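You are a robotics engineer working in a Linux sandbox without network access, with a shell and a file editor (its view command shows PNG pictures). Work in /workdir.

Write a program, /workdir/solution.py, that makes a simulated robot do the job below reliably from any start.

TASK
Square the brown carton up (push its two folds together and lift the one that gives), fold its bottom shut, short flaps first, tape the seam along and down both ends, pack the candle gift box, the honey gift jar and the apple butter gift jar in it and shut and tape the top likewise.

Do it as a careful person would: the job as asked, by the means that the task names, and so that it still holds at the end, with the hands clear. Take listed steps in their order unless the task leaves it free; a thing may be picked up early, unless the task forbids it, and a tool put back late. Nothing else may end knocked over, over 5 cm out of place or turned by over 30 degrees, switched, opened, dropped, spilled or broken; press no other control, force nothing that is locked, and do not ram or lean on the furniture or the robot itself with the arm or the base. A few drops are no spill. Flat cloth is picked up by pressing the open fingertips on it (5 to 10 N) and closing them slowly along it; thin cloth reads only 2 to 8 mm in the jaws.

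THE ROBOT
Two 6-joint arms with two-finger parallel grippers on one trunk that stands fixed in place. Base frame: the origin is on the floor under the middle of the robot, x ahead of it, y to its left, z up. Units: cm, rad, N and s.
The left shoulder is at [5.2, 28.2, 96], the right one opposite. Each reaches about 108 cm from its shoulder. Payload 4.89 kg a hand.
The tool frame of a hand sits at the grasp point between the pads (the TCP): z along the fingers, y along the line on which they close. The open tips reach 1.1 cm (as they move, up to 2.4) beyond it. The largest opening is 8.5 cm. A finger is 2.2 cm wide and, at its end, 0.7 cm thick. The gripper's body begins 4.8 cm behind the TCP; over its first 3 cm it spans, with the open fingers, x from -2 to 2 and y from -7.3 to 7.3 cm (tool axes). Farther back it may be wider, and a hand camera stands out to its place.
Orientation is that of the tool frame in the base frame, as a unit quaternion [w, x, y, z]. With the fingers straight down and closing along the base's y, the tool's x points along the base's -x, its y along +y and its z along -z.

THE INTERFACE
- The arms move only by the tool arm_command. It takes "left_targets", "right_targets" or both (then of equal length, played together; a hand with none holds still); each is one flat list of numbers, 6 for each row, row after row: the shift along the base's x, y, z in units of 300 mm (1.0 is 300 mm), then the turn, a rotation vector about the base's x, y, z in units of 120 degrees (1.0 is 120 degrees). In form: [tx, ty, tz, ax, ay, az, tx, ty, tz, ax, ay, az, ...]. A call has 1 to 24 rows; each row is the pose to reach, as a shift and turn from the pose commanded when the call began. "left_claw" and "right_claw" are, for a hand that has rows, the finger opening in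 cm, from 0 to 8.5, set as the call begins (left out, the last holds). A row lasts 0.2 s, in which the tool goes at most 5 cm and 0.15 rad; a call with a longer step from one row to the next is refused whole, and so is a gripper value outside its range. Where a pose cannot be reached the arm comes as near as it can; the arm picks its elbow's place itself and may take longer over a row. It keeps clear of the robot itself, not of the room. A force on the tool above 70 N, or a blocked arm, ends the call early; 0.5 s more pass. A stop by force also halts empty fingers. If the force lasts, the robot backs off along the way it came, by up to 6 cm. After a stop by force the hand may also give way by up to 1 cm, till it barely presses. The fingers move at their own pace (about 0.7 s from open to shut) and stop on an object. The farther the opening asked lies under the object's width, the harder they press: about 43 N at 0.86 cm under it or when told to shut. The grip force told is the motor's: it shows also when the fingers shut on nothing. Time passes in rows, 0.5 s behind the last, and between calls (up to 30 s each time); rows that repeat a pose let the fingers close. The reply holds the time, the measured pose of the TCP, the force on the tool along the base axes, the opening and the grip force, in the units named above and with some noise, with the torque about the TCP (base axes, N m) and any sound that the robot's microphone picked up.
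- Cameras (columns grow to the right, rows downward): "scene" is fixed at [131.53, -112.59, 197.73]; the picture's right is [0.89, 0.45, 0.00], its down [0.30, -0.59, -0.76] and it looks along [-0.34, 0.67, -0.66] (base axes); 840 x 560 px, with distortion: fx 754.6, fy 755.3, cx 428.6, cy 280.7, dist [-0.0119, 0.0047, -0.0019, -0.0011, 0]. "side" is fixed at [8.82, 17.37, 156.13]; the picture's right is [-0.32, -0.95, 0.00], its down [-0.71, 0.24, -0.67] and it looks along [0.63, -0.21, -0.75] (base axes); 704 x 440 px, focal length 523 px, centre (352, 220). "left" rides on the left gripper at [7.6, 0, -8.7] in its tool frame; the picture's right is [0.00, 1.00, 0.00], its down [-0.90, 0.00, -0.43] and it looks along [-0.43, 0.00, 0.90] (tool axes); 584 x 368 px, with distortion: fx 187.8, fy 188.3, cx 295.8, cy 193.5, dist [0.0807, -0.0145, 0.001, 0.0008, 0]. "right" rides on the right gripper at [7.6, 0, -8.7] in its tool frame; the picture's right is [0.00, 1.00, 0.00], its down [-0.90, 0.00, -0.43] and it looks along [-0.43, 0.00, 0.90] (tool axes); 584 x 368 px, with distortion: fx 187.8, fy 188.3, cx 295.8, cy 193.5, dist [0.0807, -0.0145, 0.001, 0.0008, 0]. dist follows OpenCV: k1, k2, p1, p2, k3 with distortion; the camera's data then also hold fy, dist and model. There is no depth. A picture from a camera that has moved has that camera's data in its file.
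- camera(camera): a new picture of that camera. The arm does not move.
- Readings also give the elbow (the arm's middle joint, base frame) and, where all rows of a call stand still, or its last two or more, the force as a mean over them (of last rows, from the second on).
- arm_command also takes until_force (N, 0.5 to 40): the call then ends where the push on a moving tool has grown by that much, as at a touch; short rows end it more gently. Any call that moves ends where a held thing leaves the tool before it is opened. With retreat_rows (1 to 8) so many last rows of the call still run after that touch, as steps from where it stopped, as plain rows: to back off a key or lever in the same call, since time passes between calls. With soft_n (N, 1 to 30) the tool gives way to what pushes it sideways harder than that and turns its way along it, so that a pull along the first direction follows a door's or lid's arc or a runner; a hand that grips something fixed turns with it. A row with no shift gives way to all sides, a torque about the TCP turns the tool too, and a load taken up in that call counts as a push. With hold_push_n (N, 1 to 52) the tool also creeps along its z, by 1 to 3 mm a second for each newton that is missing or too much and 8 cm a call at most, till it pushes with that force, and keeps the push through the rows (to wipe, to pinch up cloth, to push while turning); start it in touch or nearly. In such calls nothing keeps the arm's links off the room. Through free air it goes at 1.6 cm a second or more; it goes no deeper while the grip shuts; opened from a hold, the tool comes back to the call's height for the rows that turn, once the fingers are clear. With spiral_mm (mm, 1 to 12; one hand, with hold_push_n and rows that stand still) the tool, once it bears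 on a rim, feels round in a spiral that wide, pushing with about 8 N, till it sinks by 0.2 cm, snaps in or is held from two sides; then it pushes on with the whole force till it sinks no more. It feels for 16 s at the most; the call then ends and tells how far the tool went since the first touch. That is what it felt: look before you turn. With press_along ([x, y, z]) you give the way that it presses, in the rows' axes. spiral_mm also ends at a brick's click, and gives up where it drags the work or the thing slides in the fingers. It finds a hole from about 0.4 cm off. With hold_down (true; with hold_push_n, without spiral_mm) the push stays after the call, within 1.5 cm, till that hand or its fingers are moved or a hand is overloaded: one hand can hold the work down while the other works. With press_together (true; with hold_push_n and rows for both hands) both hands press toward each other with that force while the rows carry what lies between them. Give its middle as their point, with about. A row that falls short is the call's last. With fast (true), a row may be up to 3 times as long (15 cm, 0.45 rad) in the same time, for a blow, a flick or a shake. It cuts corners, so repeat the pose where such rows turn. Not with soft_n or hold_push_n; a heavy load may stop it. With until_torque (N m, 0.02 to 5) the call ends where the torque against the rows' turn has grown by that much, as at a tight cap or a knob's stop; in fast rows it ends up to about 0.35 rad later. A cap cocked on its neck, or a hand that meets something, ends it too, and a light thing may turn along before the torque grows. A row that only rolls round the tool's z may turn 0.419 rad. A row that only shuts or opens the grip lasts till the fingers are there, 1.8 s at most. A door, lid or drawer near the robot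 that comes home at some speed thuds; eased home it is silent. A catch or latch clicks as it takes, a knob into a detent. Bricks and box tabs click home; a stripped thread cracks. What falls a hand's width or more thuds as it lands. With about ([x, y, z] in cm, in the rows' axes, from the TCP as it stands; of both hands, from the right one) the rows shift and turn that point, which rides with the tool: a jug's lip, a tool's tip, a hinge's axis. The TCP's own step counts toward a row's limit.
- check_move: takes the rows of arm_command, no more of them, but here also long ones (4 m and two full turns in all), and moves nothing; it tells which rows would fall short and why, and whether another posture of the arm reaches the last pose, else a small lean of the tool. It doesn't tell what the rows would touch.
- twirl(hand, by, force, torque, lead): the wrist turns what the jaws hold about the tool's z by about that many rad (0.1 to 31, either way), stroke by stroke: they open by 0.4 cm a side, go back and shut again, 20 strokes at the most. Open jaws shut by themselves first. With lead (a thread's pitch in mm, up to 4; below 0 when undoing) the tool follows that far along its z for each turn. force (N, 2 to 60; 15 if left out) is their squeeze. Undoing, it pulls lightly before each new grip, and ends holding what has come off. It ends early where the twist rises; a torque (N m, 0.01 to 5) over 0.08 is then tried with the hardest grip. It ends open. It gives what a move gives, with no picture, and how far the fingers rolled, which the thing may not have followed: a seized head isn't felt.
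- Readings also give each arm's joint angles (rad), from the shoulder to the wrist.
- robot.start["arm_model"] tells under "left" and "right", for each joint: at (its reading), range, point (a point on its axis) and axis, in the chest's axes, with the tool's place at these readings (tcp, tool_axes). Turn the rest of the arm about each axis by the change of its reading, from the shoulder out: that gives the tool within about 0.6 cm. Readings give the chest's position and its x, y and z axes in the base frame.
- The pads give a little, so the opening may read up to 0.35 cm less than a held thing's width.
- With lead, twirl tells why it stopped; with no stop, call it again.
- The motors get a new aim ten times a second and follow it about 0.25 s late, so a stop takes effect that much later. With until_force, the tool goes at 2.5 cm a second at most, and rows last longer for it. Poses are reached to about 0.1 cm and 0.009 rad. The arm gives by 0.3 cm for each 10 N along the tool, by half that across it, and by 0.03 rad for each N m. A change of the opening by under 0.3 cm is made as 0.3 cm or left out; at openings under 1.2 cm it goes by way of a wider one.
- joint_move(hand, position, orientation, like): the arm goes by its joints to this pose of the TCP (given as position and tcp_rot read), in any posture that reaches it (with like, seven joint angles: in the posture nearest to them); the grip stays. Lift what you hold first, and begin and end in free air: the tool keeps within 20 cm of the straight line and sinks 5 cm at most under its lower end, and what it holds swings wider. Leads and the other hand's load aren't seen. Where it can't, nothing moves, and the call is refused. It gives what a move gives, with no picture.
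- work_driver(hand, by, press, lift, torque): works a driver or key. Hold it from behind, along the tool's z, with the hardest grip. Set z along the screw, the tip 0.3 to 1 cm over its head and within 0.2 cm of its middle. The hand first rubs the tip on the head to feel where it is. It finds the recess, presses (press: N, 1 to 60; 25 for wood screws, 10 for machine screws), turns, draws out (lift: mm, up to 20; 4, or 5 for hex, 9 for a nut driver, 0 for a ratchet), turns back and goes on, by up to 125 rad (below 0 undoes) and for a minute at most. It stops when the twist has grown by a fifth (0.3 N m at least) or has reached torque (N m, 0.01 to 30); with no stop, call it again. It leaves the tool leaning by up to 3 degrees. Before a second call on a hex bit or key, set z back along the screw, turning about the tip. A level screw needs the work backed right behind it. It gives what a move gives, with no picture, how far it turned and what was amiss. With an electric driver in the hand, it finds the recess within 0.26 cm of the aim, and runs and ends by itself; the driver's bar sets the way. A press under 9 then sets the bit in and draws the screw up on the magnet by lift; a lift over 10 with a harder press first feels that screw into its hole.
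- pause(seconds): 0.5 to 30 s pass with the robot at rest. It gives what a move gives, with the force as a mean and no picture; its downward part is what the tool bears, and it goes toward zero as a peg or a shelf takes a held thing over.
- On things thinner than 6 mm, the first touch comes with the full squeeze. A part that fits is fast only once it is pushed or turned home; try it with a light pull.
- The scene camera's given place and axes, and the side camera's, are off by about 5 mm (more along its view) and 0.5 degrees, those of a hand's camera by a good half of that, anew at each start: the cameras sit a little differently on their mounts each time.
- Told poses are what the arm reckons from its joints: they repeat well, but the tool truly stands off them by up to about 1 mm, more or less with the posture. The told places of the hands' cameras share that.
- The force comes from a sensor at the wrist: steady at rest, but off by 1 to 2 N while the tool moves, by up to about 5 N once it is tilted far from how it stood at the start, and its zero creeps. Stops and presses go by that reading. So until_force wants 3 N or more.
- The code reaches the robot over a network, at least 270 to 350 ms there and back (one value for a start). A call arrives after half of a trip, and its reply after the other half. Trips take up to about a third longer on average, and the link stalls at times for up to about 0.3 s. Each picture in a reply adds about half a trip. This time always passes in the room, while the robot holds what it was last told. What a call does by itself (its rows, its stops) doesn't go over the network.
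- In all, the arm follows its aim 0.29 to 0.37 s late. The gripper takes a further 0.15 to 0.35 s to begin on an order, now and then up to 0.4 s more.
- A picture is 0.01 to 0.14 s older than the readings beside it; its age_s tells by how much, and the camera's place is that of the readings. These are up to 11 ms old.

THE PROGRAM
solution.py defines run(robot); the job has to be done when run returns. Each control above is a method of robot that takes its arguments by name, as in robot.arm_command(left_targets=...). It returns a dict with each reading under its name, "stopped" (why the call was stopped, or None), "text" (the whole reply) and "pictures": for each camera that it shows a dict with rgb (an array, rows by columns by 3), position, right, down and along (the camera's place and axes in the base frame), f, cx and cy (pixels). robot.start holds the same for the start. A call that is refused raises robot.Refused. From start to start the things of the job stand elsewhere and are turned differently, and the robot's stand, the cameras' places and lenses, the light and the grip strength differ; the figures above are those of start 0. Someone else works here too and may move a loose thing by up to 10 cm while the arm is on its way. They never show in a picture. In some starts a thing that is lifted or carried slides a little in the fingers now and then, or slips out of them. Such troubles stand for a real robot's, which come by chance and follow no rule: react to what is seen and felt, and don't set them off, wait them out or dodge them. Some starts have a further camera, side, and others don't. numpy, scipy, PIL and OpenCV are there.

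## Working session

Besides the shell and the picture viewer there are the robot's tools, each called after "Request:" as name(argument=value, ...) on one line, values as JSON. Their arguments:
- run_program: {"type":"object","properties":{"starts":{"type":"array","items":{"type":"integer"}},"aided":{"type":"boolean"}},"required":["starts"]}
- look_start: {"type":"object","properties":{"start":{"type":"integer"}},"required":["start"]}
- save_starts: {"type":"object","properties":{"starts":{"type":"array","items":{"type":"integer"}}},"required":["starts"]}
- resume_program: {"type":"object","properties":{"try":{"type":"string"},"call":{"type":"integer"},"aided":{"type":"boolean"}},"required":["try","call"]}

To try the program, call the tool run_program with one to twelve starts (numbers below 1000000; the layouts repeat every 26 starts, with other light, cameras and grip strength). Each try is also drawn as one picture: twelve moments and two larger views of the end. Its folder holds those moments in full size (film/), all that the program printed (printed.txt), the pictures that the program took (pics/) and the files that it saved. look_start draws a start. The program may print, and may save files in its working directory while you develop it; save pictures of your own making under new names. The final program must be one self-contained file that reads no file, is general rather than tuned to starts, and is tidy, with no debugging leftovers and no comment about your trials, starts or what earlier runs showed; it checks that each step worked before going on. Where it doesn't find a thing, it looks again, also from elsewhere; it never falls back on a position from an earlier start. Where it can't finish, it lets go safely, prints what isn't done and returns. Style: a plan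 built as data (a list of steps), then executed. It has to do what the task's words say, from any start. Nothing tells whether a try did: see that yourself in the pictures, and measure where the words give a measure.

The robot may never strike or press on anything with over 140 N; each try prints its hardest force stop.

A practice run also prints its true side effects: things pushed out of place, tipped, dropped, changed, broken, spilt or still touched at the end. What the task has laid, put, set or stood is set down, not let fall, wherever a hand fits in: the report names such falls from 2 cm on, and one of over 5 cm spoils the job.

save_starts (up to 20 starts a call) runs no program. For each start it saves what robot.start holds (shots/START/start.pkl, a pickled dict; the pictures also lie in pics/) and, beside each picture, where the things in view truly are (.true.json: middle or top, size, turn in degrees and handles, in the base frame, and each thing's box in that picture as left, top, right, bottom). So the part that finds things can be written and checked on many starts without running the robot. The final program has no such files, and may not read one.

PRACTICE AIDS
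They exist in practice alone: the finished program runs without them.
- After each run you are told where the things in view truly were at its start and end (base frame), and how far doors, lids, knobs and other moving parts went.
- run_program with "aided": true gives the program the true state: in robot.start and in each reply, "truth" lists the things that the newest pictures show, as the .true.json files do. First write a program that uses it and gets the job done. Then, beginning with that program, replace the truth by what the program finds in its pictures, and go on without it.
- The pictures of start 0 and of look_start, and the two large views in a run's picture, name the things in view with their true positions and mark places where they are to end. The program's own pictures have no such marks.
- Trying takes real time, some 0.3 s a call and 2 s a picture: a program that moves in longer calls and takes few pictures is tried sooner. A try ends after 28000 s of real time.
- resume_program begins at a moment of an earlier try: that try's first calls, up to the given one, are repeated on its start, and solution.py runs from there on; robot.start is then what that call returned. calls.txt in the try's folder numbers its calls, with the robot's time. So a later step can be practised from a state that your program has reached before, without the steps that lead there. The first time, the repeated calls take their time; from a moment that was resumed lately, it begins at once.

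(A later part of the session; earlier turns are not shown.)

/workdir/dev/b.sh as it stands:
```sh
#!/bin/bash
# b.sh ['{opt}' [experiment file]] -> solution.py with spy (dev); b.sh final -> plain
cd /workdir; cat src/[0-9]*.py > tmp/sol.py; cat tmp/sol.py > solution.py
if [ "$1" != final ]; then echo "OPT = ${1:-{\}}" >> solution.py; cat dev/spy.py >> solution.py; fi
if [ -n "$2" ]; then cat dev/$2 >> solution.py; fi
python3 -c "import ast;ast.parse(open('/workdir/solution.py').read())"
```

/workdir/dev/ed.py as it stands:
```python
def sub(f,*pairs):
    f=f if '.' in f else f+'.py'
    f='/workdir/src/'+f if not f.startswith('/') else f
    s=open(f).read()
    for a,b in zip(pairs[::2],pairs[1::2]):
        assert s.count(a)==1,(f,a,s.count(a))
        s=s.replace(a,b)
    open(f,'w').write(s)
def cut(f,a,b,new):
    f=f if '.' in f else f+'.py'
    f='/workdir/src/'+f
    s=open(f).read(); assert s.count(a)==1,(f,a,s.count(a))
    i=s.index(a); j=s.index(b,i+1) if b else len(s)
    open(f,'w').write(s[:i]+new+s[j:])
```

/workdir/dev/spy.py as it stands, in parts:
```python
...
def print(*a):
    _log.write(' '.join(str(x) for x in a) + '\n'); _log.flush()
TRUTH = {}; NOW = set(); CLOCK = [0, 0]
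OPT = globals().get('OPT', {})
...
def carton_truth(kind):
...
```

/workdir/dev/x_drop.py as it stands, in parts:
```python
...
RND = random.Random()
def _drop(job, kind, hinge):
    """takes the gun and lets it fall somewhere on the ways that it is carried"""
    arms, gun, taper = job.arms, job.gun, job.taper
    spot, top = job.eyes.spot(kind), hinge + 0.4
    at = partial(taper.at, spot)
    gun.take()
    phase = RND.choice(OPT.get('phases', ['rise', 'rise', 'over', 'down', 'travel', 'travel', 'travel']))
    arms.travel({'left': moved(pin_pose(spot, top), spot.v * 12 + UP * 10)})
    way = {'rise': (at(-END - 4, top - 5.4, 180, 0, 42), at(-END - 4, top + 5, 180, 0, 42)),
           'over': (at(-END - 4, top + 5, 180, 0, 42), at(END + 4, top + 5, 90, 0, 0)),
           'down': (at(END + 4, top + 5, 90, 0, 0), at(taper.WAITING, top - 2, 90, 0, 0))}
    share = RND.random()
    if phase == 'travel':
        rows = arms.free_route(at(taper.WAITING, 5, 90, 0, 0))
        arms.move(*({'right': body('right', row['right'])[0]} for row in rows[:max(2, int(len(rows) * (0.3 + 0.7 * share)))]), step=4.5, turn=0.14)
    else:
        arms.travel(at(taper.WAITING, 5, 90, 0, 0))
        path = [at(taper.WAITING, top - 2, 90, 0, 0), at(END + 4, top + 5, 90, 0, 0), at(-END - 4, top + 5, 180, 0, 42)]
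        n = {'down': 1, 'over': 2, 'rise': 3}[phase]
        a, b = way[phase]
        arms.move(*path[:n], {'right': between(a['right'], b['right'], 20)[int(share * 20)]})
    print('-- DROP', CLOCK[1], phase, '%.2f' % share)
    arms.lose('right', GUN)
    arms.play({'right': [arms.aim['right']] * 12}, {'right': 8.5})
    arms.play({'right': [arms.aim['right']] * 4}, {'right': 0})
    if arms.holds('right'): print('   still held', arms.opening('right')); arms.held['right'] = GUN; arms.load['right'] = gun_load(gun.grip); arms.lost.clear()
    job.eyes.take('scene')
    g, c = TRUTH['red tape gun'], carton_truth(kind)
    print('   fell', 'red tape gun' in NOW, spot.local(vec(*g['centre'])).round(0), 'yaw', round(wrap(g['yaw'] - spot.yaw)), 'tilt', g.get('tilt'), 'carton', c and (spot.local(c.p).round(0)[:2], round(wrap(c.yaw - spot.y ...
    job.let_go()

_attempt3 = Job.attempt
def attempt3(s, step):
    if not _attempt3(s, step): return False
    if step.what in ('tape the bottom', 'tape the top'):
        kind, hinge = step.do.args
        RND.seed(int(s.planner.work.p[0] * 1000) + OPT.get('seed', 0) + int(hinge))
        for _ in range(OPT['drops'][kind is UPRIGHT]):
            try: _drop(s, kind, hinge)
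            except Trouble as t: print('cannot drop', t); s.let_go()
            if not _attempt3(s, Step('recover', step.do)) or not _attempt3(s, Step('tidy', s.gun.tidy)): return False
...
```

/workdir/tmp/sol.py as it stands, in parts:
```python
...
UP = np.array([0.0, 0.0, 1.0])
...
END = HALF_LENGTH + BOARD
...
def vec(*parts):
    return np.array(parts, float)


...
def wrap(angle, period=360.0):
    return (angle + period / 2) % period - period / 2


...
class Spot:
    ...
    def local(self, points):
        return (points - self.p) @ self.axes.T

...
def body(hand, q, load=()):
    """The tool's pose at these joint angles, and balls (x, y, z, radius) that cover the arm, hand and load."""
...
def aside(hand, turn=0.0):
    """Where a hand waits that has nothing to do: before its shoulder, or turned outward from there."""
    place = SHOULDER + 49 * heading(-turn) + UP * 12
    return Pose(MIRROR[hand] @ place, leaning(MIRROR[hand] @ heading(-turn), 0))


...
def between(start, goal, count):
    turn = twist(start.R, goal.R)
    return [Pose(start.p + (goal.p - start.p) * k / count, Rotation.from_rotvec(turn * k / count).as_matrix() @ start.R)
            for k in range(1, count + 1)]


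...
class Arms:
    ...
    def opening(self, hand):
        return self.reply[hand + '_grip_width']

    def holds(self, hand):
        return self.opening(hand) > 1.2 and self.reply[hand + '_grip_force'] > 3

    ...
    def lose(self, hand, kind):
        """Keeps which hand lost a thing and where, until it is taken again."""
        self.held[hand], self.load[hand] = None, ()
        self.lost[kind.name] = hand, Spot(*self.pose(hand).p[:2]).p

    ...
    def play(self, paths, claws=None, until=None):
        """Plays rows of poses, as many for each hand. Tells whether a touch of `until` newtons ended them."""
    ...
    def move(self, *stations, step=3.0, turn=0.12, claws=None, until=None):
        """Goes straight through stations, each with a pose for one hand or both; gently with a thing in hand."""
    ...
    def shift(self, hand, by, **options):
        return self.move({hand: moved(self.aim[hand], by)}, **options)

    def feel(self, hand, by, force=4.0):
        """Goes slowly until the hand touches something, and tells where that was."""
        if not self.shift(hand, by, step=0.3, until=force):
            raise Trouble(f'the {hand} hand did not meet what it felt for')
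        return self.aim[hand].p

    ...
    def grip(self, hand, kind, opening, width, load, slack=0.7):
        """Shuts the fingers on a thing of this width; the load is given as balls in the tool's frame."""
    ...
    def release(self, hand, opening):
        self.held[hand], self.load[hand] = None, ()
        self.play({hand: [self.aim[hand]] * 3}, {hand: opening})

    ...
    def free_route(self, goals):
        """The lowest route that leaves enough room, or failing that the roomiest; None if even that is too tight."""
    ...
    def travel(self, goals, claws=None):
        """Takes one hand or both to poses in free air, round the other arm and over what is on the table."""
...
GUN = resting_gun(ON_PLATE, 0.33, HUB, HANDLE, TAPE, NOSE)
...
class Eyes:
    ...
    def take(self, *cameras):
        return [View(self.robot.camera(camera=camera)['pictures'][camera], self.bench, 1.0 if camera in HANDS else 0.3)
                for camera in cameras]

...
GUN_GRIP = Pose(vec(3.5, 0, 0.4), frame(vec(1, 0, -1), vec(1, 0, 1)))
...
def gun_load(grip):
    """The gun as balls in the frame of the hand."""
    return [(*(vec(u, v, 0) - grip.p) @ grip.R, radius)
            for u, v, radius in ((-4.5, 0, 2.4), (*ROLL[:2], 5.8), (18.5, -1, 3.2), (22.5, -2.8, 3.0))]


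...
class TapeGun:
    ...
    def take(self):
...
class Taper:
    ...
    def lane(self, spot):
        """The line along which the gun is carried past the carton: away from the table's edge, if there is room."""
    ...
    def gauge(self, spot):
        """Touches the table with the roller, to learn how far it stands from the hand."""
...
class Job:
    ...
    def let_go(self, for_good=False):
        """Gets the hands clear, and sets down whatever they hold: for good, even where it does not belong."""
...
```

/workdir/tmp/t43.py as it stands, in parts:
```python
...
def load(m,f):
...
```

```bash
cd /workdir; python3 - <<'EOF'
import sys; sys.path.insert(0,'dev')
from ed import *
cut('../dev/x_drop.py',"def _drop(","_attempt3 =",'''def _drop(job, kind, hinge):
    """takes the gun and lets it fall somewhere on the ways that it is carried"""
    arms, gun, taper = job.arms, job.gun, job.taper
    spot, top = job.eyes.spot(kind), hinge + 0.4
    at = partial(taper.at, taper.lane(spot))
    gun.take()
    phase = RND.choice(OPT.get('phases', ['rise', 'rise', 'over', 'down', 'travel', 'travel', 'travel']))
    share = RND.random()
    way = {'rise': (taper.at(spot, -END - 4, top - 5.4, 180, 0, 42), at(-END - 4, top + 5, 180, 0, 42)),
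           'over': (at(-END - 4, top + 5, 180, 0, 42), at(END + 4, top + 5, 90, 0, 0)),
           'down': (at(END + 4, top + 5, 90, 0, 0), at(taper.WAITING, top - 2, 90, 0, 0))}
    arms.travel({'left': aside('left', 20)})
    if phase == 'end':
        d = 4 + 5 * share
        print('-- END GRIP', CLOCK[1], '%.1f' % d)
        arms.feel('right', -UP * 12, force=3.5); arms.release('right', 4)
        arms.shift('right', -arms.aim['right'].R @ GUN_GRIP.R[0] * d, step=1.0)
        arms.grip('right', GUN, 0, 2.2, gun_load(GUN_GRIP))
        try:
            arms.shift('right', UP * 20)
            taper.gauge(taper.lane(spot))
        except Trouble as t: print('   gauge:', t)
        job.let_go()
    else:
        if phase == 'travel':
            rows = arms.free_route(at(taper.WAITING, 5, 90, 0, 0))
            arms.move(*({'right': body('right', row['right'])[0]} for row in rows[:max(2, int(len(rows) * (0.3 + 0.7 * share)))]), step=4.5, turn=0.14)
        else:
            arms.travel(at(taper.WAITING, 5, 90, 0, 0))
            path = [at(taper.WAITING, top - 2, 90, 0, 0), at(END + 4, top + 5, 90, 0, 0), at(-END - 4, top + 5, 180, 0, 42)]
            n = {'down': 1, 'over': 2, 'rise': 3}[phase]
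            a, b = way[phase]
            arms.move(*path[:n], {'right': between(a['right'], b['right'], 20)[int(share * 20)]})
        print('-- DROP', CLOCK[1], phase, '%.2f' % share)
        arms.lose('right', GUN)
        arms.play({'right': [arms.aim['right']] * 12}, {'right': 8.5})
        arms.play({'right': [arms.aim['right']] * 4}, {'right': 0})
        if arms.holds('right'): print('   still held', arms.opening('right')); arms.held['right'] = GUN; arms.load['right'] = gun_load(gun.grip); arms.lost.clear()
    job.eyes.take('scene')
    g, c = TRUTH['red tape gun'], carton_truth(kind)
    print('   fell', 'red tape gun' in NOW, spot.local(vec(*g['centre'])).round(0), 'yaw', round(wrap(g['yaw'] - spot.yaw)), 'tilt', g.get('tilt'), 'carton', c and (spot.local(c.p).round(0)[:2], round(wrap(c.yaw - spot.yaw, 180))))
    job.let_go()

''')
EOF
dev/b.sh '{"drops": (4,0), "until": "lay the carton on its side", "seed": 5, "phases": ["rise","over","over","down","end"]}' x_drop.py
```

```text
(no output)
```

Request:
run_program(starts=[4,13,5,7,9,15,19,20,23,24], aided=true)

```text
start 4: the program ran to its end; ended at 1365 s after 502 calls; force stops 0; side effects: none; picture: runs/119_start4/film.png
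truly, at the start (base frame, cm): brown carton middle [38.5, -50.5, 74.2], turned -88.0 degrees; candle gift box middle [45.9, -13.2, 75.6], turned -161.0 degrees; brown carton inside top [33.5, -50.7, 81.8], turned -88.0 degrees; honey gift jar middle [47.9, -29.1, 77.0], turned 128.0 degrees; apple butter gift jar middle [35.1, -27.9, 77.0], turned 146.0 degrees; brown carton left wall middle [38.4, -47.0, 74.8], turned to 2.0 degrees (shut 90.0, open 0.0); brown carton left top flap middle [47.4, -46.7, 74.8], turned to 0.0 degrees (shut 90.0, open 0.0); brown carton front top flap middle [47.9, -50.2, 74.2], turned to 0.0 degrees (shut 90.0, open 0.0); brown carton left bottom flap middle [29.4, -47.4, 74.8], turned to 0.0 degrees (shut 90.0, open 0.0); brown carton front bottom flap middle [29.1, -50.9, 74.2], turned to 0.0 degrees (shut 90.0, open 0.0); brown carton back wall middle [39.0, -65.5, 75.1], turned to 178.0 degrees (shut 90.0, open 0.0); brown carton back top flap middle [48.4, -65.2, 75.1], turned to 0.0 degrees (shut 90.0, open 0.0); brown carton back bottom flap middle [29.7, -65.9, 75.1], turned to 0.0 degrees (shut 90.0, open 0.0); brown carton right wall middle [39.2, -69.0, 74.4], turned to 2.0 degrees (shut 90.0, open 0.0); brown carton right top flap middle [48.1, -68.7, 74.4], turned to -0.0 degrees (shut 90.0, open 0.0); brown carton right bottom flap middle [30.2, -69.4, 74.4], turned to -0.0 degrees (shut 90.0, open 0.0)
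truly, at the end (base frame, cm): brown carton middle [53.4, -21.9, 87.1], turned -52.0 degrees; candle gift box middle [67.6, -102.3, 75.6], turned 30.0 degrees; brown carton inside top [59.4, -17.1, 92.1], turned -52.0 degrees; honey gift jar middle [86.5, -20.0, 77.0], turned 128.0 degrees; apple butter gift jar middle [78.9, -30.8, 77.0], turned 141.0 degrees; brown carton left bottom flap middle [54.9, -11.5, 91.9], turned to 96.5 degrees (shut 90.0, open 0.0); brown carton left wall middle [52.6, -8.5, 87.1], turned to 88.4 degrees (shut 90.0, open 0.0); brown carton front bottom flap middle [56.4, -19.5, 92.7], turned to 90.6 degrees (shut 90.0, open 0.0); red tape gun middle [33.8, -8.9, 76.7], turned 28.0 degrees; brown carton back bottom flap middle [62.7, -15.0, 92.7], turned to 90.4 degrees (shut 90.0, open 0.0); brown carton left top flap middle [52.6, -8.5, 78.2], turned to 0.2 degrees (shut 90.0, open 0.0); brown carton back wall middle [65.7, -12.6, 87.1], turned to 91.6 degrees (shut 90.0, open 0.0); brown carton right bottom flap middle [64.2, -23.0, 92.1], turned to 93.4 degrees (shut 90.0, open 0.0); brown carton front top flap middle [53.4, -21.9, 77.8], turned to 0.3 degrees (shut 90.0, open 0.0); brown carton right wall middle [66.5, -26.0, 87.1], turned to 88.4 degrees (shut 90.0, open 0.0); brown carton back top flap middle [65.6, -12.7, 77.8], turned to 1.1 degrees (shut 90.0, open 0.0)
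truly, parts that move: brown carton left wall turns from 90 (shut) to 0 (open) degrees: 2 at the start, 2 to 133.6 on the way, 88.4 at the end; brown carton left top flap turns from 90 (shut) to 0 (open) degrees: 0 at the start, 0 to 0.2 on the way, 0.2 at the end; brown carton front top flap turns from 90 (shut) to 0 (open) degrees: 0 at the start, 0 to 1.3 on the way, 0.3 at the end; brown carton left bottom flap turns from 90 (shut) to 0 (open) degrees: 0 at the start, 0 to 146.2 on the way, 96.5 at the end; brown carton front bottom flap turns from 90 (shut) to 0 (open) degrees: 0 at the start, 0 to 90.6 on the way, 90.6 at the end; brown carton back wall turns from 90 (shut) to 0 (open) degrees: 178 at the start, 46.4 to 178 on the way, 91.6 at the end; brown carton back top flap turns from 90 (shut) to 0 (open) degrees: 0 at the start, -0.2 to 1.1 on the way, 1.1 at the end; brown carton back bottom flap turns from 90 (shut) to 0 (open) degrees: 0 at the start, 0 to 90.4 on the way, 90.4 at the end

start 13: the program ran to its end; ended at 1172 s after 461 calls; force stops 0; side effects: gift gun on the floor; picture: runs/119_start13/film.png
truly, at the start (base frame, cm): brown carton middle [36.3, -54.7, 74.2], turned -90.0 degrees; candle gift box middle [60.2, -21.0, 75.6], turned -92.0 degrees; brown carton inside top [31.3, -54.7, 81.8], turned -90.0 degrees; honey gift jar middle [47.4, -32.5, 77.0], turned 12.0 degrees; apple butter gift jar middle [38.7, -28.5, 77.0], turned 140.0 degrees; brown carton left top flap middle [45.3, -51.2, 74.8], turned to 0.0 degrees (shut 90.0, open 0.0); brown carton front top flap middle [45.7, -54.8, 74.2], turned to 0.0 degrees (shut 90.0, open 0.0); brown carton back top flap middle [45.6, -69.8, 75.1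], turned to 0.0 degrees (shut 90.0, open 0.0); brown carton left wall middle [36.3, -51.2, 74.8], turned to 2.0 degrees (shut 90.0, open 0.0); brown carton right top flap middle [45.2, -73.3, 74.4], turned to -0.0 degrees (shut 90.0, open 0.0); brown carton back wall middle [36.2, -69.7, 75.1], turned to 178.0 degrees (shut 90.0, open 0.0); brown carton right wall middle [36.2, -73.3, 74.4], turned to 2.0 degrees (shut 90.0, open 0.0); leaflet middle [87.2, -64.4, 87.3], turned -82.0 degrees; brown carton left bottom flap middle [27.3, -51.2, 74.8], turned to 0.0 degrees (shut 90.0, open 0.0); brown carton front bottom flap middle [26.9, -54.7, 74.2], turned to 0.0 degrees (shut 90.0, open 0.0); brown carton back bottom flap middle [26.9, -69.7, 75.1], turned to 0.0 degrees (shut 90.0, open 0.0)
truly, at the end (base frame, cm): brown carton middle [51.9, -20.4, 87.1], turned -53.0 degrees; candle gift box middle [64.1, -108.0, 75.6], turned -30.0 degrees; brown carton inside top [58.0, -15.8, 92.1], turned -53.0 degrees; honey gift jar middle [82.0, -28.0, 77.0], turned 12.0 degrees; apple butter gift jar middle [29.8, -4.9, 77.0], turned 122.0 degrees; brown carton back bottom flap middle [61.4, -13.8, 92.7], turned to 90.4 degrees (shut 90.0, open 0.0); brown carton left bottom flap middle [53.7, -10.1, 92.3], turned to 90.8 degrees (shut 90.0, open 0.0); brown carton front bottom flap middle [54.9, -18.2, 92.7], turned to 90.3 degrees (shut 90.0, open 0.0); brown carton right bottom flap middle [62.6, -21.8, 92.2], turned to 91.8 degrees (shut 90.0, open 0.0); brown carton back wall middle [64.4, -11.5, 87.1], turned to 91.6 degrees (shut 90.0, open 0.0); brown carton left wall middle [51.5, -7.0, 87.1], turned to 88.4 degrees (shut 90.0, open 0.0); brown carton right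 wall middle [64.9, -24.9, 87.1], turned to 88.4 degrees (shut 90.0, open 0.0); brown carton left top flap middle [51.5, -7.0, 78.2], turned to 0.3 degrees (shut 90.0, open 0.0); brown carton front top flap middle [51.9, -20.4, 77.8], turned to 0.3 degrees (shut 90.0, open 0.0); brown carton right top flap middle [64.8, -25.0, 78.2], turned to -0.0 degrees (shut 90.0, open 0.0); leaflet middle [87.2, -64.4, 87.3], turned -82.0 degrees
truly, parts that move: brown carton left top flap turns from 90 (shut) to 0 (open) degrees: 0 at the start, 0 to 0.3 on the way, 0.3 at the end; brown carton front top flap turns from 90 (shut) to 0 (open) degrees: 0 at the start, 0 to 0.9 on the way, 0.3 at the end; brown carton back top flap turns from 90 (shut) to 0 (open) degrees: 0 at the start, 0 to 1.2 on the way, 1.2 at the end; brown carton left wall turns from 90 (shut) to 0 (open) degrees: 2 at the start, 2 to 133.8 on the way, 88.4 at the end; brown carton right top flap turns from 90 (shut) to 0 (open) degrees: -0 at the start, -0 to -0 on the way, -0 at the end; brown carton back wall turns from 90 (shut) to 0 (open) degrees: 178 at the start, 46.2 to 178 on the way, 91.6 at the end; brown carton right wall turns from 90 (shut) to 0 (open) degrees: 2 at the start, 2 to 133.8 on the way, 88.4 at the end; brown carton left bottom flap turns from 90 (shut) to 0 (open) degrees: 0 at the start, 0 to 149.4 on the way, 90.8 at the end

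start 5: the program ran to its end; ended at 1094 s after 413 calls; force stops 0; side effects: none; picture: runs/119_start5/film.png
truly, at the start (base frame, cm): brown carton middle [74.1, -10.1, 74.2], turned -44.0 degrees; candle gift box middle [66.8, 16.4, 75.6], turned -161.0 degrees; brown carton inside top [70.6, -13.6, 81.8], turned -44.0 degrees; honey gift jar middle [70.0, 31.6, 77.0], turned 102.0 degrees; apple butter gift jar middle [50.4, 12.0, 77.0], turned -52.0 degrees; brown carton left bottom flap middle [65.3, -14.1, 74.8], turned to 0.0 degrees (shut 90.0, open 0.0); brown carton front bottom flap middle [67.5, -16.8, 74.2], turned to 0.0 degrees (shut 90.0, open 0.0); brown carton back bottom flap middle [78.2, -27.3, 75.1], turned to 0.0 degrees (shut 90.0, open 0.0); brown carton left wall middle [71.6, -7.6, 74.8], turned to 2.0 degrees (shut 90.0, open 0.0); brown carton right bottom flap middle [81.0, -29.5, 74.4], turned to -0.0 degrees (shut 90.0, open 0.0); brown carton back wall middle [84.8, -20.6, 75.1], turned to 178.0 degrees (shut 90.0, open 0.0); brown carton right wall middle [87.3, -23.0, 74.4], turned to 2.0 degrees (shut 90.0, open 0.0); brown carton left top flap middle [77.8, -1.2, 74.8], turned to 0.0 degrees (shut 90.0, open 0.0); brown carton front top flap middle [80.6, -3.4, 74.2], turned to 0.0 degrees (shut 90.0, open 0.0)
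truly, at the end (base frame, cm): brown carton middle [59.5, -5.5, 87.1], turned -44.0 degrees; candle gift box middle [51.8, 31.9, 75.6], turned 179.0 degrees; brown carton inside top [64.9, 0.0, 92.1], turned -44.0 degrees; honey gift jar middle [70.0, 31.6, 77.0], turned 102.0 degrees; apple butter gift jar middle [41.8, 18.0, 77.0], turned -51.0 degrees; red tape gun middle [102.2, -20.8, 78.9], turned 144.0 degrees; brown carton right wall middle [73.1, -7.9, 87.1], turned to 88.0 degrees (shut 90.0, open 0.0); brown carton right bottom flap middle [70.4, -5.2, 92.1], turned to 93.7 degrees (shut 90.0, open 0.0); brown carton right top flap middle [73.1, -7.9, 78.2], turned to 0.1 degrees (shut 90.0, open 0.0); brown carton back bottom flap middle [67.9, 2.4, 92.7], turned to 90.4 degrees (shut 90.0, open 0.0); brown carton left wall middle [57.0, 7.6, 87.1], turned to 88.0 degrees (shut 90.0, open 0.0); brown carton left bottom flap middle [59.7, 4.9, 92.3], turned to 90.7 degrees (shut 90.0, open 0.0); brown carton front bottom flap middle [62.2, -2.8, 92.7], turned to 90.3 degrees (shut 90.0, open 0.0); brown carton back wall middle [70.6, 5.2, 87.1], turned to 92.0 degrees (shut 90.0, open 0.0)
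truly, parts that move: brown carton left bottom flap turns from 90 (shut) to 0 (open) degrees: 0 at the start, 0 to 148.1 on the way, 90.7 at the end; brown carton front bottom flap turns from 90 (shut) to 0 (open) degrees: 0 at the start, 0 to 90.4 on the way, 90.3 at the end; brown carton back bottom flap turns from 90 (shut) to 0 (open) degrees: 0 at the start, 0 to 90.4 on the way, 90.4 at the end; brown carton left wall turns from 90 (shut) to 0 (open) degrees: 2 at the start, 2 to 133.2 on the way, 88 at the end; brown carton right bottom flap turns from 90 (shut) to 0 (open) degrees: -0 at the start, -0 to 154.8 on the way, 93.7 at the end; brown carton back wall turns from 90 (shut) to 0 (open) degrees: 178 at the start, 46.8 to 178 on the way, 92 at the end; brown carton right wall turns from 90 (shut) to 0 (open) degrees: 2 at the start, 2 to 133.2 on the way, 88 at the end; brown carton left top flap turns from 90 (shut) to 0 (open) degrees: 0 at the start, -0.1 to 0 on the way, -0.1 at the end

start 7: the program ran to its end; ended at 1229 s after 480 calls; force stops 0; side effects: none; picture: runs/119_start7/film.png
truly, at the start (base frame, cm): brown carton middle [81.8, -18.4, 74.2], turned -38.0 degrees; candle gift box middle [78.0, 9.3, 75.6], turned 51.0 degrees; brown carton inside top [78.8, -22.4, 81.8], turned -38.0 degrees; honey gift jar middle [54.8, 8.7, 77.0], turned 113.0 degrees; apple butter gift jar middle [65.8, 1.8, 77.0], turned -21.0 degrees; brown carton left bottom flap middle [73.5, -23.4, 74.8], turned to 0.0 degrees (shut 90.0, open 0.0); brown carton front bottom flap middle [76.1, -25.9, 74.2], turned to 0.0 degrees (shut 90.0, open 0.0); brown carton left wall middle [79.0, -16.3, 74.8], turned to 2.0 degrees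 (shut 90.0, open 0.0); brown carton back bottom flap middle [87.9, -35.0, 75.1], turned to 0.0 degrees (shut 90.0, open 0.0); brown carton back wall middle [93.7, -27.6, 75.1], turned to 178.0 degrees (shut 90.0, open 0.0)
truly, at the end (base frame, cm): brown carton middle [62.9, -10.6, 87.1], turned -45.0 degrees; candle gift box middle [88.3, 20.4, 75.6], turned 30.0 degrees; brown carton inside top [68.4, -5.2, 92.1], turned -45.0 degrees; honey gift jar middle [58.2, 24.1, 77.0], turned 132.0 degrees; apple butter gift jar middle [72.0, 26.1, 77.0], turned -1.0 degrees; red tape gun middle [99.6, -25.7, 78.9], turned 163.0 degrees; brown carton right wall middle [76.3, -13.1, 87.1], turned to 89.5 degrees (shut 90.0, open 0.0); brown carton right bottom flap middle [73.6, -10.4, 92.2], turned to 91.2 degrees (shut 90.0, open 0.0); brown carton right top flap middle [76.3, -13.1, 78.2], turned to 0.1 degrees (shut 90.0, open 0.0); brown carton back bottom flap middle [71.2, -2.5, 92.7], turned to 90.4 degrees (shut 90.0, open 0.0); brown carton front bottom flap middle [65.6, -7.9, 92.7], turned to 90.4 degrees (shut 90.0, open 0.0); brown carton back wall middle [73.9, 0.2, 87.1], turned to 90.5 degrees (shut 90.0, open 0.0); brown carton left bottom flap middle [63.2, 0.0, 92.1], turned to 94.0 degrees (shut 90.0, open 0.0); brown carton back top flap middle [73.8, 0.1, 77.8], turned to 1.3 degrees (shut 90.0, open 0.0); brown carton left wall middle [60.5, 2.7, 87.1], turned to 89.5 degrees (shut 90.0, open 0.0)
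truly, parts that move: brown carton left bottom flap turns from 90 (shut) to 0 (open) degrees: 0 at the start, 0 to 155.2 on the way, 94 at the end; brown carton front bottom flap turns from 90 (shut) to 0 (open) degrees: 0 at the start, 0 to 90.5 on the way, 90.4 at the end; brown carton left wall turns from 90 (shut) to 0 (open) degrees: 2 at the start, 2 to 133.9 on the way, 89.5 at the end; brown carton back bottom flap turns from 90 (shut) to 0 (open) degrees: 0 at the start, 0 to 90.5 on the way, 90.4 at the end; brown carton back wall turns from 90 (shut) to 0 (open) degrees: 178 at the start, 46.1 to 178 on the way, 90.5 at the end; brown carton back top flap turns from 90 (shut) to 0 (open) degrees: 0 at the start, 0 to 2.1 on the way, 1.3 at the end; brown carton front top flap turns from 90 (shut) to 0 (open) degrees: 0 at the start, -0.6 to 1 on the way, -0.2 at the end; brown carton left top flap turns from 90 (shut) to 0 (open) degrees: 0 at the start, 0 to 0.4 on the way, 0.4 at the end

start 9: the program ran to its end; ended at 2284 s after 910 calls; force stops 0; side effects: none; picture: runs/119_start9/film.png
truly, at the start (base frame, cm): brown carton middle [70.9, -8.2, 74.2], turned -29.0 degrees; candle gift box middle [86.1, 10.3, 75.6], turned -159.0 degrees; brown carton inside top [68.5, -12.6, 81.8], turned -29.0 degrees; honey gift jar middle [64.2, 12.8, 77.0], turned -163.0 degrees; apple butter gift jar middle [54.4, 17.3, 77.0], turned -157.0 degrees; brown carton back bottom flap middle [79.5, -23.6, 75.1], turned to 0.0 degrees (shut 90.0, open 0.0); brown carton front bottom flap middle [66.4, -16.5, 74.2], turned to 0.0 degrees (shut 90.0, open 0.0); brown carton left bottom flap middle [63.5, -14.4, 74.8], turned to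 0.0 degrees (shut 90.0, open 0.0); brown carton right bottom flap middle [82.8, -25.0, 74.4], turned to -0.0 degrees (shut 90.0, open 0.0); brown carton left top flap middle [72.1, 1.4, 74.8], turned to 0.0 degrees (shut 90.0, open 0.0); brown carton front top flap middle [75.4, 0.0, 74.2], turned to 0.0 degrees (shut 90.0, open 0.0); brown carton back wall middle [84.0, -15.4, 75.1], turned to 178.0 degrees (shut 90.0, open 0.0); brown carton left wall middle [67.8, -6.5, 74.8], turned to 2.0 degrees (shut 90.0, open 0.0); brown carton right wall middle [87.1, -17.1, 74.4], turned to 2.0 degrees (shut 90.0, open 0.0)
truly, at the end (base frame, cm): brown carton middle [61.1, -12.2, 87.1], turned -45.0 degrees; candle gift box middle [72.9, 37.6, 75.6], turned -32.0 degrees; brown carton inside top [66.6, -6.9, 92.1], turned -45.0 degrees; honey gift jar middle [82.3, 15.9, 77.0], turned -122.0 degrees; apple butter gift jar middle [52.7, 23.1, 77.0], turned -128.0 degrees; red tape gun middle [55.5, 44.6, 76.9], turned 95.0 degrees; brown carton left wall middle [58.8, 1.1, 87.1], turned to 89.4 degrees (shut 90.0, open 0.0)
truly, parts that move: brown carton back bottom flap turns from 90 (shut) to 0 (open) degrees: 0 at the start, 0 to 90.4 on the way, 90.4 at the end; brown carton front bottom flap turns from 90 (shut) to 0 (open) degrees: 0 at the start, 0 to 90.4 on the way, 90.3 at the end; brown carton left bottom flap turns from 90 (shut) to 0 (open) degrees: 0 at the start, 0 to 149.9 on the way, 91 at the end; brown carton right bottom flap turns from 90 (shut) to 0 (open) degrees: -0 at the start, -0.1 to 150.7 on the way, 91.4 at the end; brown carton left top flap turns from 90 (shut) to 0 (open) degrees: 0 at the start, 0 to 0.4 on the way, 0.1 at the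 end; brown carton front top flap turns from 90 (shut) to 0 (open) degrees: 0 at the start, 0 to 1.9 on the way, 1.9 at the end; brown carton back wall turns from 90 (shut) to 0 (open) degrees: 178 at the start, 46.4 to 178 on the way, 90.6 at the end; brown carton left wall turns from 90 (shut) to 0 (open) degrees: 2 at the start, 2 to 133.6 on the way, 89.4 at the end

start 15: the program ran to its end; ended at 1607 s after 605 calls; force stops 0; side effects: none; picture: runs/119_start15/film.png
truly, at the start (base frame, cm): brown carton middle [76.9, 4.9, 74.2], turned -40.0 degrees; candle gift box middle [61.6, 18.7, 75.6], turned 27.0 degrees; brown carton inside top [73.7, 1.1, 81.8], turned -40.0 degrees; honey gift jar middle [51.9, 1.9, 77.0], turned -176.0 degrees; apple butter gift jar middle [51.0, 13.4, 77.0], turned -29.0 degrees; brown carton front bottom flap middle [70.9, -2.3, 74.2], turned to 0.0 degrees (shut 90.0, open 0.0); brown carton left bottom flap middle [68.4, 0.3, 74.8], turned to 0.0 degrees (shut 90.0, open 0.0); brown carton back bottom flap middle [82.3, -12.0, 75.1], turned to 0.0 degrees (shut 90.0, open 0.0); brown carton left top flap middle [80.0, 14.0, 74.8], turned to 0.0 degrees (shut 90.0, open 0.0); brown carton right bottom flap middle [85.3, -13.9, 74.4], turned to -0.0 degrees (shut 90.0, open 0.0); brown carton left wall middle [74.2, 7.1, 74.8], turned to 2.0 degrees (shut 90.0, open 0.0); brown carton front top flap middle [82.9, 12.1, 74.2], turned to 0.0 degrees (shut 90.0, open 0.0)
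truly, at the end (base frame, cm): brown carton middle [61.1, -12.0, 87.1], turned -46.0 degrees; candle gift box middle [61.4, 35.7, 75.6], turned -165.0 degrees; brown carton inside top [66.7, -6.7, 92.1], turned -46.0 degrees; honey gift jar middle [41.7, 31.4, 77.0], turned 158.0 degrees; apple butter gift jar middle [39.8, 16.0, 77.0], turned -7.0 degrees; brown carton left bottom flap middle [61.6, -1.4, 92.3], turned to 90.6 degrees (shut 90.0, open 0.0); brown carton left wall middle [59.0, 1.4, 87.1], turned to 89.3 degrees (shut 90.0, open 0.0); brown carton front bottom flap middle [63.9, -9.3, 92.7], turned to 90.3 degrees (shut 90.0, open 0.0); brown carton back bottom flap middle [69.6, -4.1, 92.7], turned to 90.4 degrees (shut 90.0, open 0.0); red tape gun middle [108.0, -35.8, 76.9], turned 42.0 degrees; brown carton back wall middle [72.4, -1.5, 87.1], turned to 90.7 degrees (shut 90.0, open 0.0); brown carton left top flap middle [59.1, 1.3, 78.2], turned to 1.4 degrees (shut 90.0, open 0.0); brown carton right bottom flap middle [71.9, -12.0, 92.1], turned to 93.2 degrees (shut 90.0, open 0.0); brown carton front top flap middle [61.2, -11.9, 77.8], turned to 0.8 degrees (shut 90.0, open 0.0); brown carton back top flap middle [72.3, -1.5, 77.8], turned to 0.5 degrees (shut 90.0, open 0.0); brown carton right wall middle [74.5, -14.8, 87.1], turned to 89.3 degrees (shut 90.0, open 0.0)
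truly, parts that move: brown carton front bottom flap turns from 90 (shut) to 0 (open) degrees: 0 at the start, 0 to 90.4 on the way, 90.3 at the end; brown carton left bottom flap turns from 90 (shut) to 0 (open) degrees: 0 at the start, 0 to 146.5 on the way, 90.6 at the end; brown carton back bottom flap turns from 90 (shut) to 0 (open) degrees: 0 at the start, 0 to 90.4 on the way, 90.4 at the end; brown carton left top flap turns from 90 (shut) to 0 (open) degrees: 0 at the start, 0 to 1.4 on the way, 1.4 at the end; brown carton right bottom flap turns from 90 (shut) to 0 (open) degrees: -0 at the start, -0.1 to 154 on the way, 93.2 at the end; brown carton left wall turns from 90 (shut) to 0 (open) degrees: 2 at the start, 2 to 132.6 on the way, 89.3 at the end; brown carton front top flap turns from 90 (shut) to 0 (open) degrees: 0 at the start, -0.1 to 0.9 on the way, 0.8 at the end; brown carton right wall turns from 90 (shut) to 0 (open) degrees: 2 at the start, 2 to 132.6 on the way, 89.3 at the end

start 19: the program ran to its end; ended at 1954 s after 780 calls; force stops 0; side effects: none; picture: runs/119_start19/film.png
truly, at the start (base frame, cm): brown carton middle [74.1, -10.8, 74.2], turned -8.0 degrees; candle gift box middle [65.9, 26.8, 75.6], turned -51.0 degrees; brown carton inside top [73.5, -15.7, 81.8], turned -8.0 degrees; honey gift jar middle [62.3, 5.5, 77.0], turned 119.0 degrees; apple butter gift jar middle [50.5, 13.0, 77.0], turned -155.0 degrees; brown carton left bottom flap middle [69.5, -19.3, 74.8], turned to 0.0 degrees (shut 90.0, open 0.0); brown carton front bottom flap middle [72.9, -20.1, 74.2], turned to 0.0 degrees (shut 90.0, open 0.0); brown carton left wall middle [70.6, -10.4, 74.8], turned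 to 2.0 degrees (shut 90.0, open 0.0); brown carton back bottom flap middle [87.7, -22.1, 75.1], turned to 0.0 degrees (shut 90.0, open 0.0); brown carton right bottom flap middle [91.3, -22.2, 74.4], turned to -0.0 degrees (shut 90.0, open 0.0); brown carton back wall middle [89.0, -12.8, 75.1], turned to 178.0 degrees (shut 90.0, open 0.0); brown carton left top flap middle [71.8, -1.4, 74.8], turned to 0.0 degrees (shut 90.0, open 0.0); brown carton front top flap middle [75.4, -1.5, 74.2], turned to 0.0 degrees (shut 90.0, open 0.0); leaflet middle [96.2, 19.6, 87.3], turned -44.0 degrees; brown carton back top flap middle [90.2, -3.5, 75.1], turned to 0.0 degrees (shut 90.0, open 0.0)
truly, at the end (base frame, cm): brown carton middle [72.0, -20.0, 87.1], turned -31.0 degrees; candle gift box middle [65.9, 26.8, 75.6], turned -51.0 degrees; brown carton inside top [76.0, -13.4, 92.1], turned -31.0 degrees; honey gift jar middle [52.3, 24.0, 77.0], turned 159.0 degrees; apple butter gift jar middle [38.3, 18.0, 77.0], turned -119.0 degrees; brown carton back bottom flap middle [78.3, -10.3, 92.7], turned to 90.3 degrees (shut 90.0, open 0.0); brown carton right bottom flap middle [82.5, -17.2, 92.3], turned to 90.3 degrees (shut 90.0, open 0.0); brown carton back wall middle [80.2, -7.0, 87.1], turned to 91.5 degrees (shut 90.0, open 0.0); brown carton front bottom flap middle [74.0, -16.7, 92.7], turned to 90.3 degrees (shut 90.0, open 0.0); brown carton right wall middle [85.7, -19.2, 87.1], turned to 88.5 degrees (shut 90.0, open 0.0); brown carton left bottom flap middle [69.8, -9.8, 92.3], turned to 90.9 degrees (shut 90.0, open 0.0); brown carton left wall middle [66.5, -7.7, 87.1], turned to 88.5 degrees (shut 90.0, open 0.0); brown carton back top flap middle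 [80.2, -7.0, 77.8], turned to 0.7 degrees (shut 90.0, open 0.0); brown carton right top flap middle [85.7, -19.3, 78.2], turned to 0.1 degrees (shut 90.0, open 0.0); brown carton front top flap middle [72.0, -20.0, 77.8], turned to 0.6 degrees (shut 90.0, open 0.0); brown carton left top flap middle [66.6, -7.8, 78.2], turned to 1.1 degrees (shut 90.0, open 0.0)
truly, parts that move: brown carton left bottom flap turns from 90 (shut) to 0 (open) degrees: 0 at the start, 0 to 150.4 on the way, 90.9 at the end; brown carton front bottom flap turns from 90 (shut) to 0 (open) degrees: 0 at the start, 0 to 90.4 on the way, 90.3 at the end; brown carton left wall turns from 90 (shut) to 0 (open) degrees: 2 at the start, 2 to 133.6 on the way, 88.5 at the end; brown carton back bottom flap turns from 90 (shut) to 0 (open) degrees: 0 at the start, 0 to 90.4 on the way, 90.3 at the end; brown carton right bottom flap turns from 90 (shut) to 0 (open) degrees: -0 at the start, -0.1 to 148.8 on the way, 90.3 at the end; brown carton back wall turns from 90 (shut) to 0 (open) degrees: 178 at the start, 46.4 to 178 on the way, 91.5 at the end; brown carton left top flap turns from 90 (shut) to 0 (open) degrees: 0 at the start, 0 to 1.1 on the way, 1.1 at the end; brown carton front top flap turns from 90 (shut) to 0 (open) degrees: 0 at the start, 0 to 1.8 on the way, 0.6 at the end

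start 20: the program ran to its end; ended at 972 s after 381 calls; force stops 0; side effects: none; picture: runs/119_start20/film.png
truly, at the start (base frame, cm): brown carton middle [76.7, -18.7, 74.2], turned -45.0 degrees; candle gift box middle [64.8, 11.7, 75.6], turned 151.0 degrees; brown carton inside top [73.2, -22.2, 81.8], turned -45.0 degrees; honey gift jar middle [75.9, 4.7, 77.0], turned 125.0 degrees; apple butter gift jar middle [63.5, -0.8, 77.0], turned 89.0 degrees; brown carton left bottom flap middle [67.9, -22.6, 74.8], turned to 0.0 degrees (shut 90.0, open 0.0); brown carton front bottom flap middle [70.1, -25.4, 74.2], turned to 0.0 degrees (shut 90.0, open 0.0); brown carton back bottom flap middle [80.7, -36.0, 75.1], turned to 0.0 degrees (shut 90.0, open 0.0); brown carton left wall middle [74.2, -16.3, 74.8], turned to 2.0 degrees (shut 90.0, open 0.0); brown carton right bottom flap middle [83.4, -38.2, 74.4], turned to -0.0 degrees (shut 90.0, open 0.0); brown carton back wall middle [87.3, -29.3, 75.1], turned to 178.0 degrees (shut 90.0, open 0.0); brown carton right wall middle [89.8, -31.8, 74.4], turned to 2.0 degrees (shut 90.0, open 0.0); brown carton left top flap middle [80.6, -9.9, 74.8], turned to 0.0 degrees (shut 90.0, open 0.0); brown carton front top flap middle [83.4, -12.1, 74.2], turned to 0.0 degrees (shut 90.0, open 0.0); brown carton back top flap middle [94.0, -22.7, 75.1], turned to 0.0 degrees (shut 90.0, open 0.0)
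truly, at the end (base frame, cm): brown carton middle [59.1, -16.5, 87.1], turned -44.0 degrees; candle gift box middle [64.0, 24.0, 75.6], turned -180.0 degrees; brown carton inside top [64.4, -11.0, 92.1], turned -44.0 degrees; honey gift jar middle [80.1, 16.0, 77.0], turned 145.0 degrees; apple butter gift jar middle [47.9, 22.0, 77.0], turned 108.0 degrees; red tape gun middle [101.2, -30.2, 78.9], turned 152.0 degrees; brown carton right wall middle [72.5, -18.9, 87.1], turned to 88.8 degrees (shut 90.0, open 0.0); brown carton right bottom flap middle [69.8, -16.2, 92.2], turned to 91.7 degrees (shut 90.0, open 0.0); brown carton right top flap middle [72.5, -18.9, 78.2], turned to 0.6 degrees (shut 90.0, open 0.0); brown carton back bottom flap middle [67.3, -8.5, 92.7], turned to 90.4 degrees (shut 90.0, open 0.0); brown carton back wall middle [70.0, -5.7, 87.1], turned to 91.2 degrees (shut 90.0, open 0.0); brown carton front bottom flap middle [61.7, -13.8, 92.7], turned to 90.4 degrees (shut 90.0, open 0.0); leaflet middle [110.9, 4.9, 87.3], turned -45.0 degrees
truly, parts that move: brown carton left bottom flap turns from 90 (shut) to 0 (open) degrees: 0 at the start, 0 to 155.4 on the way, 94.4 at the end; brown carton front bottom flap turns from 90 (shut) to 0 (open) degrees: 0 at the start, 0 to 90.5 on the way, 90.4 at the end; brown carton back bottom flap turns from 90 (shut) to 0 (open) degrees: 0 at the start, 0 to 90.4 on the way, 90.4 at the end; brown carton left wall turns from 90 (shut) to 0 (open) degrees: 2 at the start, 2 to 134.2 on the way, 88.8 at the end; brown carton right bottom flap turns from 90 (shut) to 0 (open) degrees: -0 at the start, -0.1 to 145.3 on the way, 91.7 at the end; brown carton back wall turns from 90 (shut) to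 0 (open) degrees: 178 at the start, 45.8 to 178 on the way, 91.2 at the end; brown carton right wall turns from 90 (shut) to 0 (open) degrees: 2 at the start, 2 to 134.2 on the way, 88.8 at the end; brown carton left top flap turns from 90 (shut) to 0 (open) degrees: 0 at the start, 0 to 0.4 on the way, 0.4 at the end

start 23: the program ran to its end; ended at 2743 s after 1085 calls; force stops 0; side effects: none; picture: runs/119_start23/film.png
truly, at the start (base frame, cm): brown carton middle [72.6, -6.7, 74.2], turned -49.0 degrees; candle gift box middle [44.9, 8.8, 75.6], turned 90.0 degrees; brown carton inside top [68.9, -10.0, 81.8], turned -49.0 degrees; honey gift jar middle [60.3, 10.5, 77.0], turned 102.0 degrees; apple butter gift jar middle [39.0, 19.6, 77.0], turned -152.0 degrees; brown carton back bottom flap middle [75.5, -24.1, 75.1], turned to 0.0 degrees (shut 90.0, open 0.0); brown carton right bottom flap middle [78.1, -26.5, 74.4], turned to -0.0 degrees (shut 90.0, open 0.0); brown carton front bottom flap middle [65.6, -12.9, 74.2], turned to 0.0 degrees (shut 90.0, open 0.0); brown carton left bottom flap middle [63.6, -10.0, 74.8], turned to 0.0 degrees (shut 90.0, open 0.0); brown carton back wall middle [82.5, -17.9, 75.1], turned to 178.0 degrees (shut 90.0, open 0.0); brown carton right wall middle [84.9, -20.6, 74.4], turned to 2.0 degrees (shut 90.0, open 0.0); brown carton left wall middle [70.3, -4.1, 74.8], turned to 2.0 degrees (shut 90.0, open 0.0); brown carton left top flap middle [77.1, 1.9, 74.8], turned to 0.0 degrees (shut 90.0, open 0.0); leaflet middle [93.1, 18.7, 87.3], turned -45.0 degrees; brown carton back top flap middle [89.6, -11.7, 75.1], turned to 0.0 degrees (shut 90.0, open 0.0); brown carton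 right top flap middle [91.6, -14.6, 74.4], turned to -0.0 degrees (shut 90.0, open 0.0)
truly, at the end (base frame, cm): brown carton middle [57.3, -13.2, 87.1], turned -48.0 degrees; candle gift box middle [51.8, 30.0, 75.6], turned -180.0 degrees; brown carton inside top [63.0, -8.1, 92.1], turned -48.0 degrees; honey gift jar middle [66.1, 38.0, 77.0], turned 122.0 degrees; apple butter gift jar middle [39.0, 19.6, 77.0], turned -152.0 degrees; brown carton back wall middle [68.8, -3.1, 87.1], turned to 91.1 degrees (shut 90.0, open 0.0); brown carton back bottom flap middle [66.0, -5.7, 92.7], turned to 90.4 degrees (shut 90.0, open 0.0); red tape gun middle [75.3, 11.0, 76.7], turned 130.0 degrees; brown carton left bottom flap middle [58.1, -2.7, 92.3], turned to 90.9 degrees (shut 90.0, open 0.0); leaflet middle [93.1, 18.8, 87.3], turned -46.0 degrees; brown carton left wall middle [55.6, 0.1, 87.1], turned to 88.9 degrees (shut 90.0, open 0.0); brown carton front bottom flap middle [60.1, -10.7, 92.7], turned to 90.2 degrees (shut 90.0, open 0.0); brown carton back top flap middle [68.8, -3.1, 77.8], turned to 0.1 degrees (shut 90.0, open 0.0); brown carton right bottom flap middle [68.0, -13.6, 92.2], turned to 91.4 degrees (shut 90.0, open 0.0); brown carton left top flap middle [55.6, 0.1, 78.2], turned to 0.3 degrees (shut 90.0, open 0.0); brown carton right wall middle [70.6, -16.5, 87.1], turned to 88.9 degrees (shut 90.0, open 0.0)
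truly, parts that move: brown carton back bottom flap turns from 90 (shut) to 0 (open) degrees: 0 at the start, 0 to 90.4 on the way, 90.4 at the end; brown carton right bottom flap turns from 90 (shut) to 0 (open) degrees: -0 at the start, -0.1 to 150.5 on the way, 91.4 at the end; brown carton front bottom flap turns from 90 (shut) to 0 (open) degrees: 0 at the start, 0 to 90.4 on the way, 90.2 at the end; brown carton left bottom flap turns from 90 (shut) to 0 (open) degrees: 0 at the start, 0 to 149.8 on the way, 90.9 at the end; brown carton back wall turns from 90 (shut) to 0 (open) degrees: 178 at the start, 46.2 to 178 on the way, 91.1 at the end; brown carton right wall turns from 90 (shut) to 0 (open) degrees: 2 at the start, 2 to 133.8 on the way, 88.9 at the end; brown carton left wall turns from 90 (shut) to 0 (open) degrees: 2 at the start, 2 to 133.8 on the way, 88.9 at the end; brown carton left top flap turns from 90 (shut) to 0 (open) degrees: 0 at the start, 0 to 0.4 on the way, 0.3 at the end

start 24: the program ran to its end; ended at 1524 s after 648 calls; force stops 0; side effects: none; picture: runs/119_start24/film.png
truly, at the start (base frame, cm): brown carton middle [79.3, -6.2, 74.2], turned -57.0 degrees; candle gift box middle [67.3, 25.5, 75.6], turned -64.0 degrees; brown carton inside top [75.1, -9.0, 81.8], turned -57.0 degrees; honey gift jar middle [65.3, 5.5, 77.0], turned 136.0 degrees; apple butter gift jar middle [52.3, 13.8, 77.0], turned -91.0 degrees; brown carton front bottom flap middle [71.4, -11.4, 74.2], turned to 0.0 degrees (shut 90.0, open 0.0); brown carton left bottom flap middle [69.8, -8.2, 74.8], turned to 0.0 degrees (shut 90.0, open 0.0); brown carton back bottom flap middle [79.6, -23.9, 75.1], turned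 to 0.0 degrees (shut 90.0, open 0.0); brown carton right bottom flap middle [81.8, -26.7, 74.4], turned to -0.0 degrees (shut 90.0, open 0.0); brown carton left wall middle [77.4, -3.3, 74.8], turned to 2.0 degrees (shut 90.0, open 0.0); brown carton back wall middle [87.5, -18.8, 75.1], turned to 178.0 degrees (shut 90.0, open 0.0); brown carton right wall middle [89.4, -21.8, 74.4], turned to 2.0 degrees (shut 90.0, open 0.0)
truly, at the end (base frame, cm): brown carton middle [10.9, -38.4, 16.4], turned -155.0 degrees; candle gift box middle [70.1, 28.0, 75.6], turned 0.0 degrees; honey gift jar middle [54.2, 26.1, 77.0], turned -164.0 degrees; apple butter gift jar middle [42.2, 18.0, 77.0], turned -92.0 degrees; red tape gun middle [83.7, -8.3, 78.9], turned 116.0 degrees; leaflet middle [116.2, 20.1, 87.3], turned -37.0 degrees
truly, parts that move: brown carton front bottom flap turns from 90 (shut) to 0 (open) degrees: 0 at the start, 0 to 90.5 on the way, 90.4 at the end; brown carton left bottom flap turns from 90 (shut) to 0 (open) degrees: 0 at the start, 0 to 155.1 on the way, 94 at the end; brown carton back bottom flap turns from 90 (shut) to 0 (open) degrees: 0 at the start, 0 to 90.4 on the way, 90.4 at the end; brown carton right bottom flap turns from 90 (shut) to 0 (open) degrees: -0 at the start, -0 to 145.1 on the way, 91.6 at the end; brown carton left wall turns from 90 (shut) to 0 (open) degrees: 2 at the start, 2 to 133.5 on the way, 89 at the end; brown carton back wall turns from 90 (shut) to 0 (open) degrees: 178 at the start, 46.5 to 178 on the way, 91 at the end; brown carton right wall turns from 90 (shut) to 0 (open) degrees: 2 at the start, 2 to 133.5 on the way, 89 at the end; brown carton right top flap turns from 90 (shut) to 0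 (open) degrees: -0 at the start, -0.1 to -0 on the way, -0.1 at the end
```

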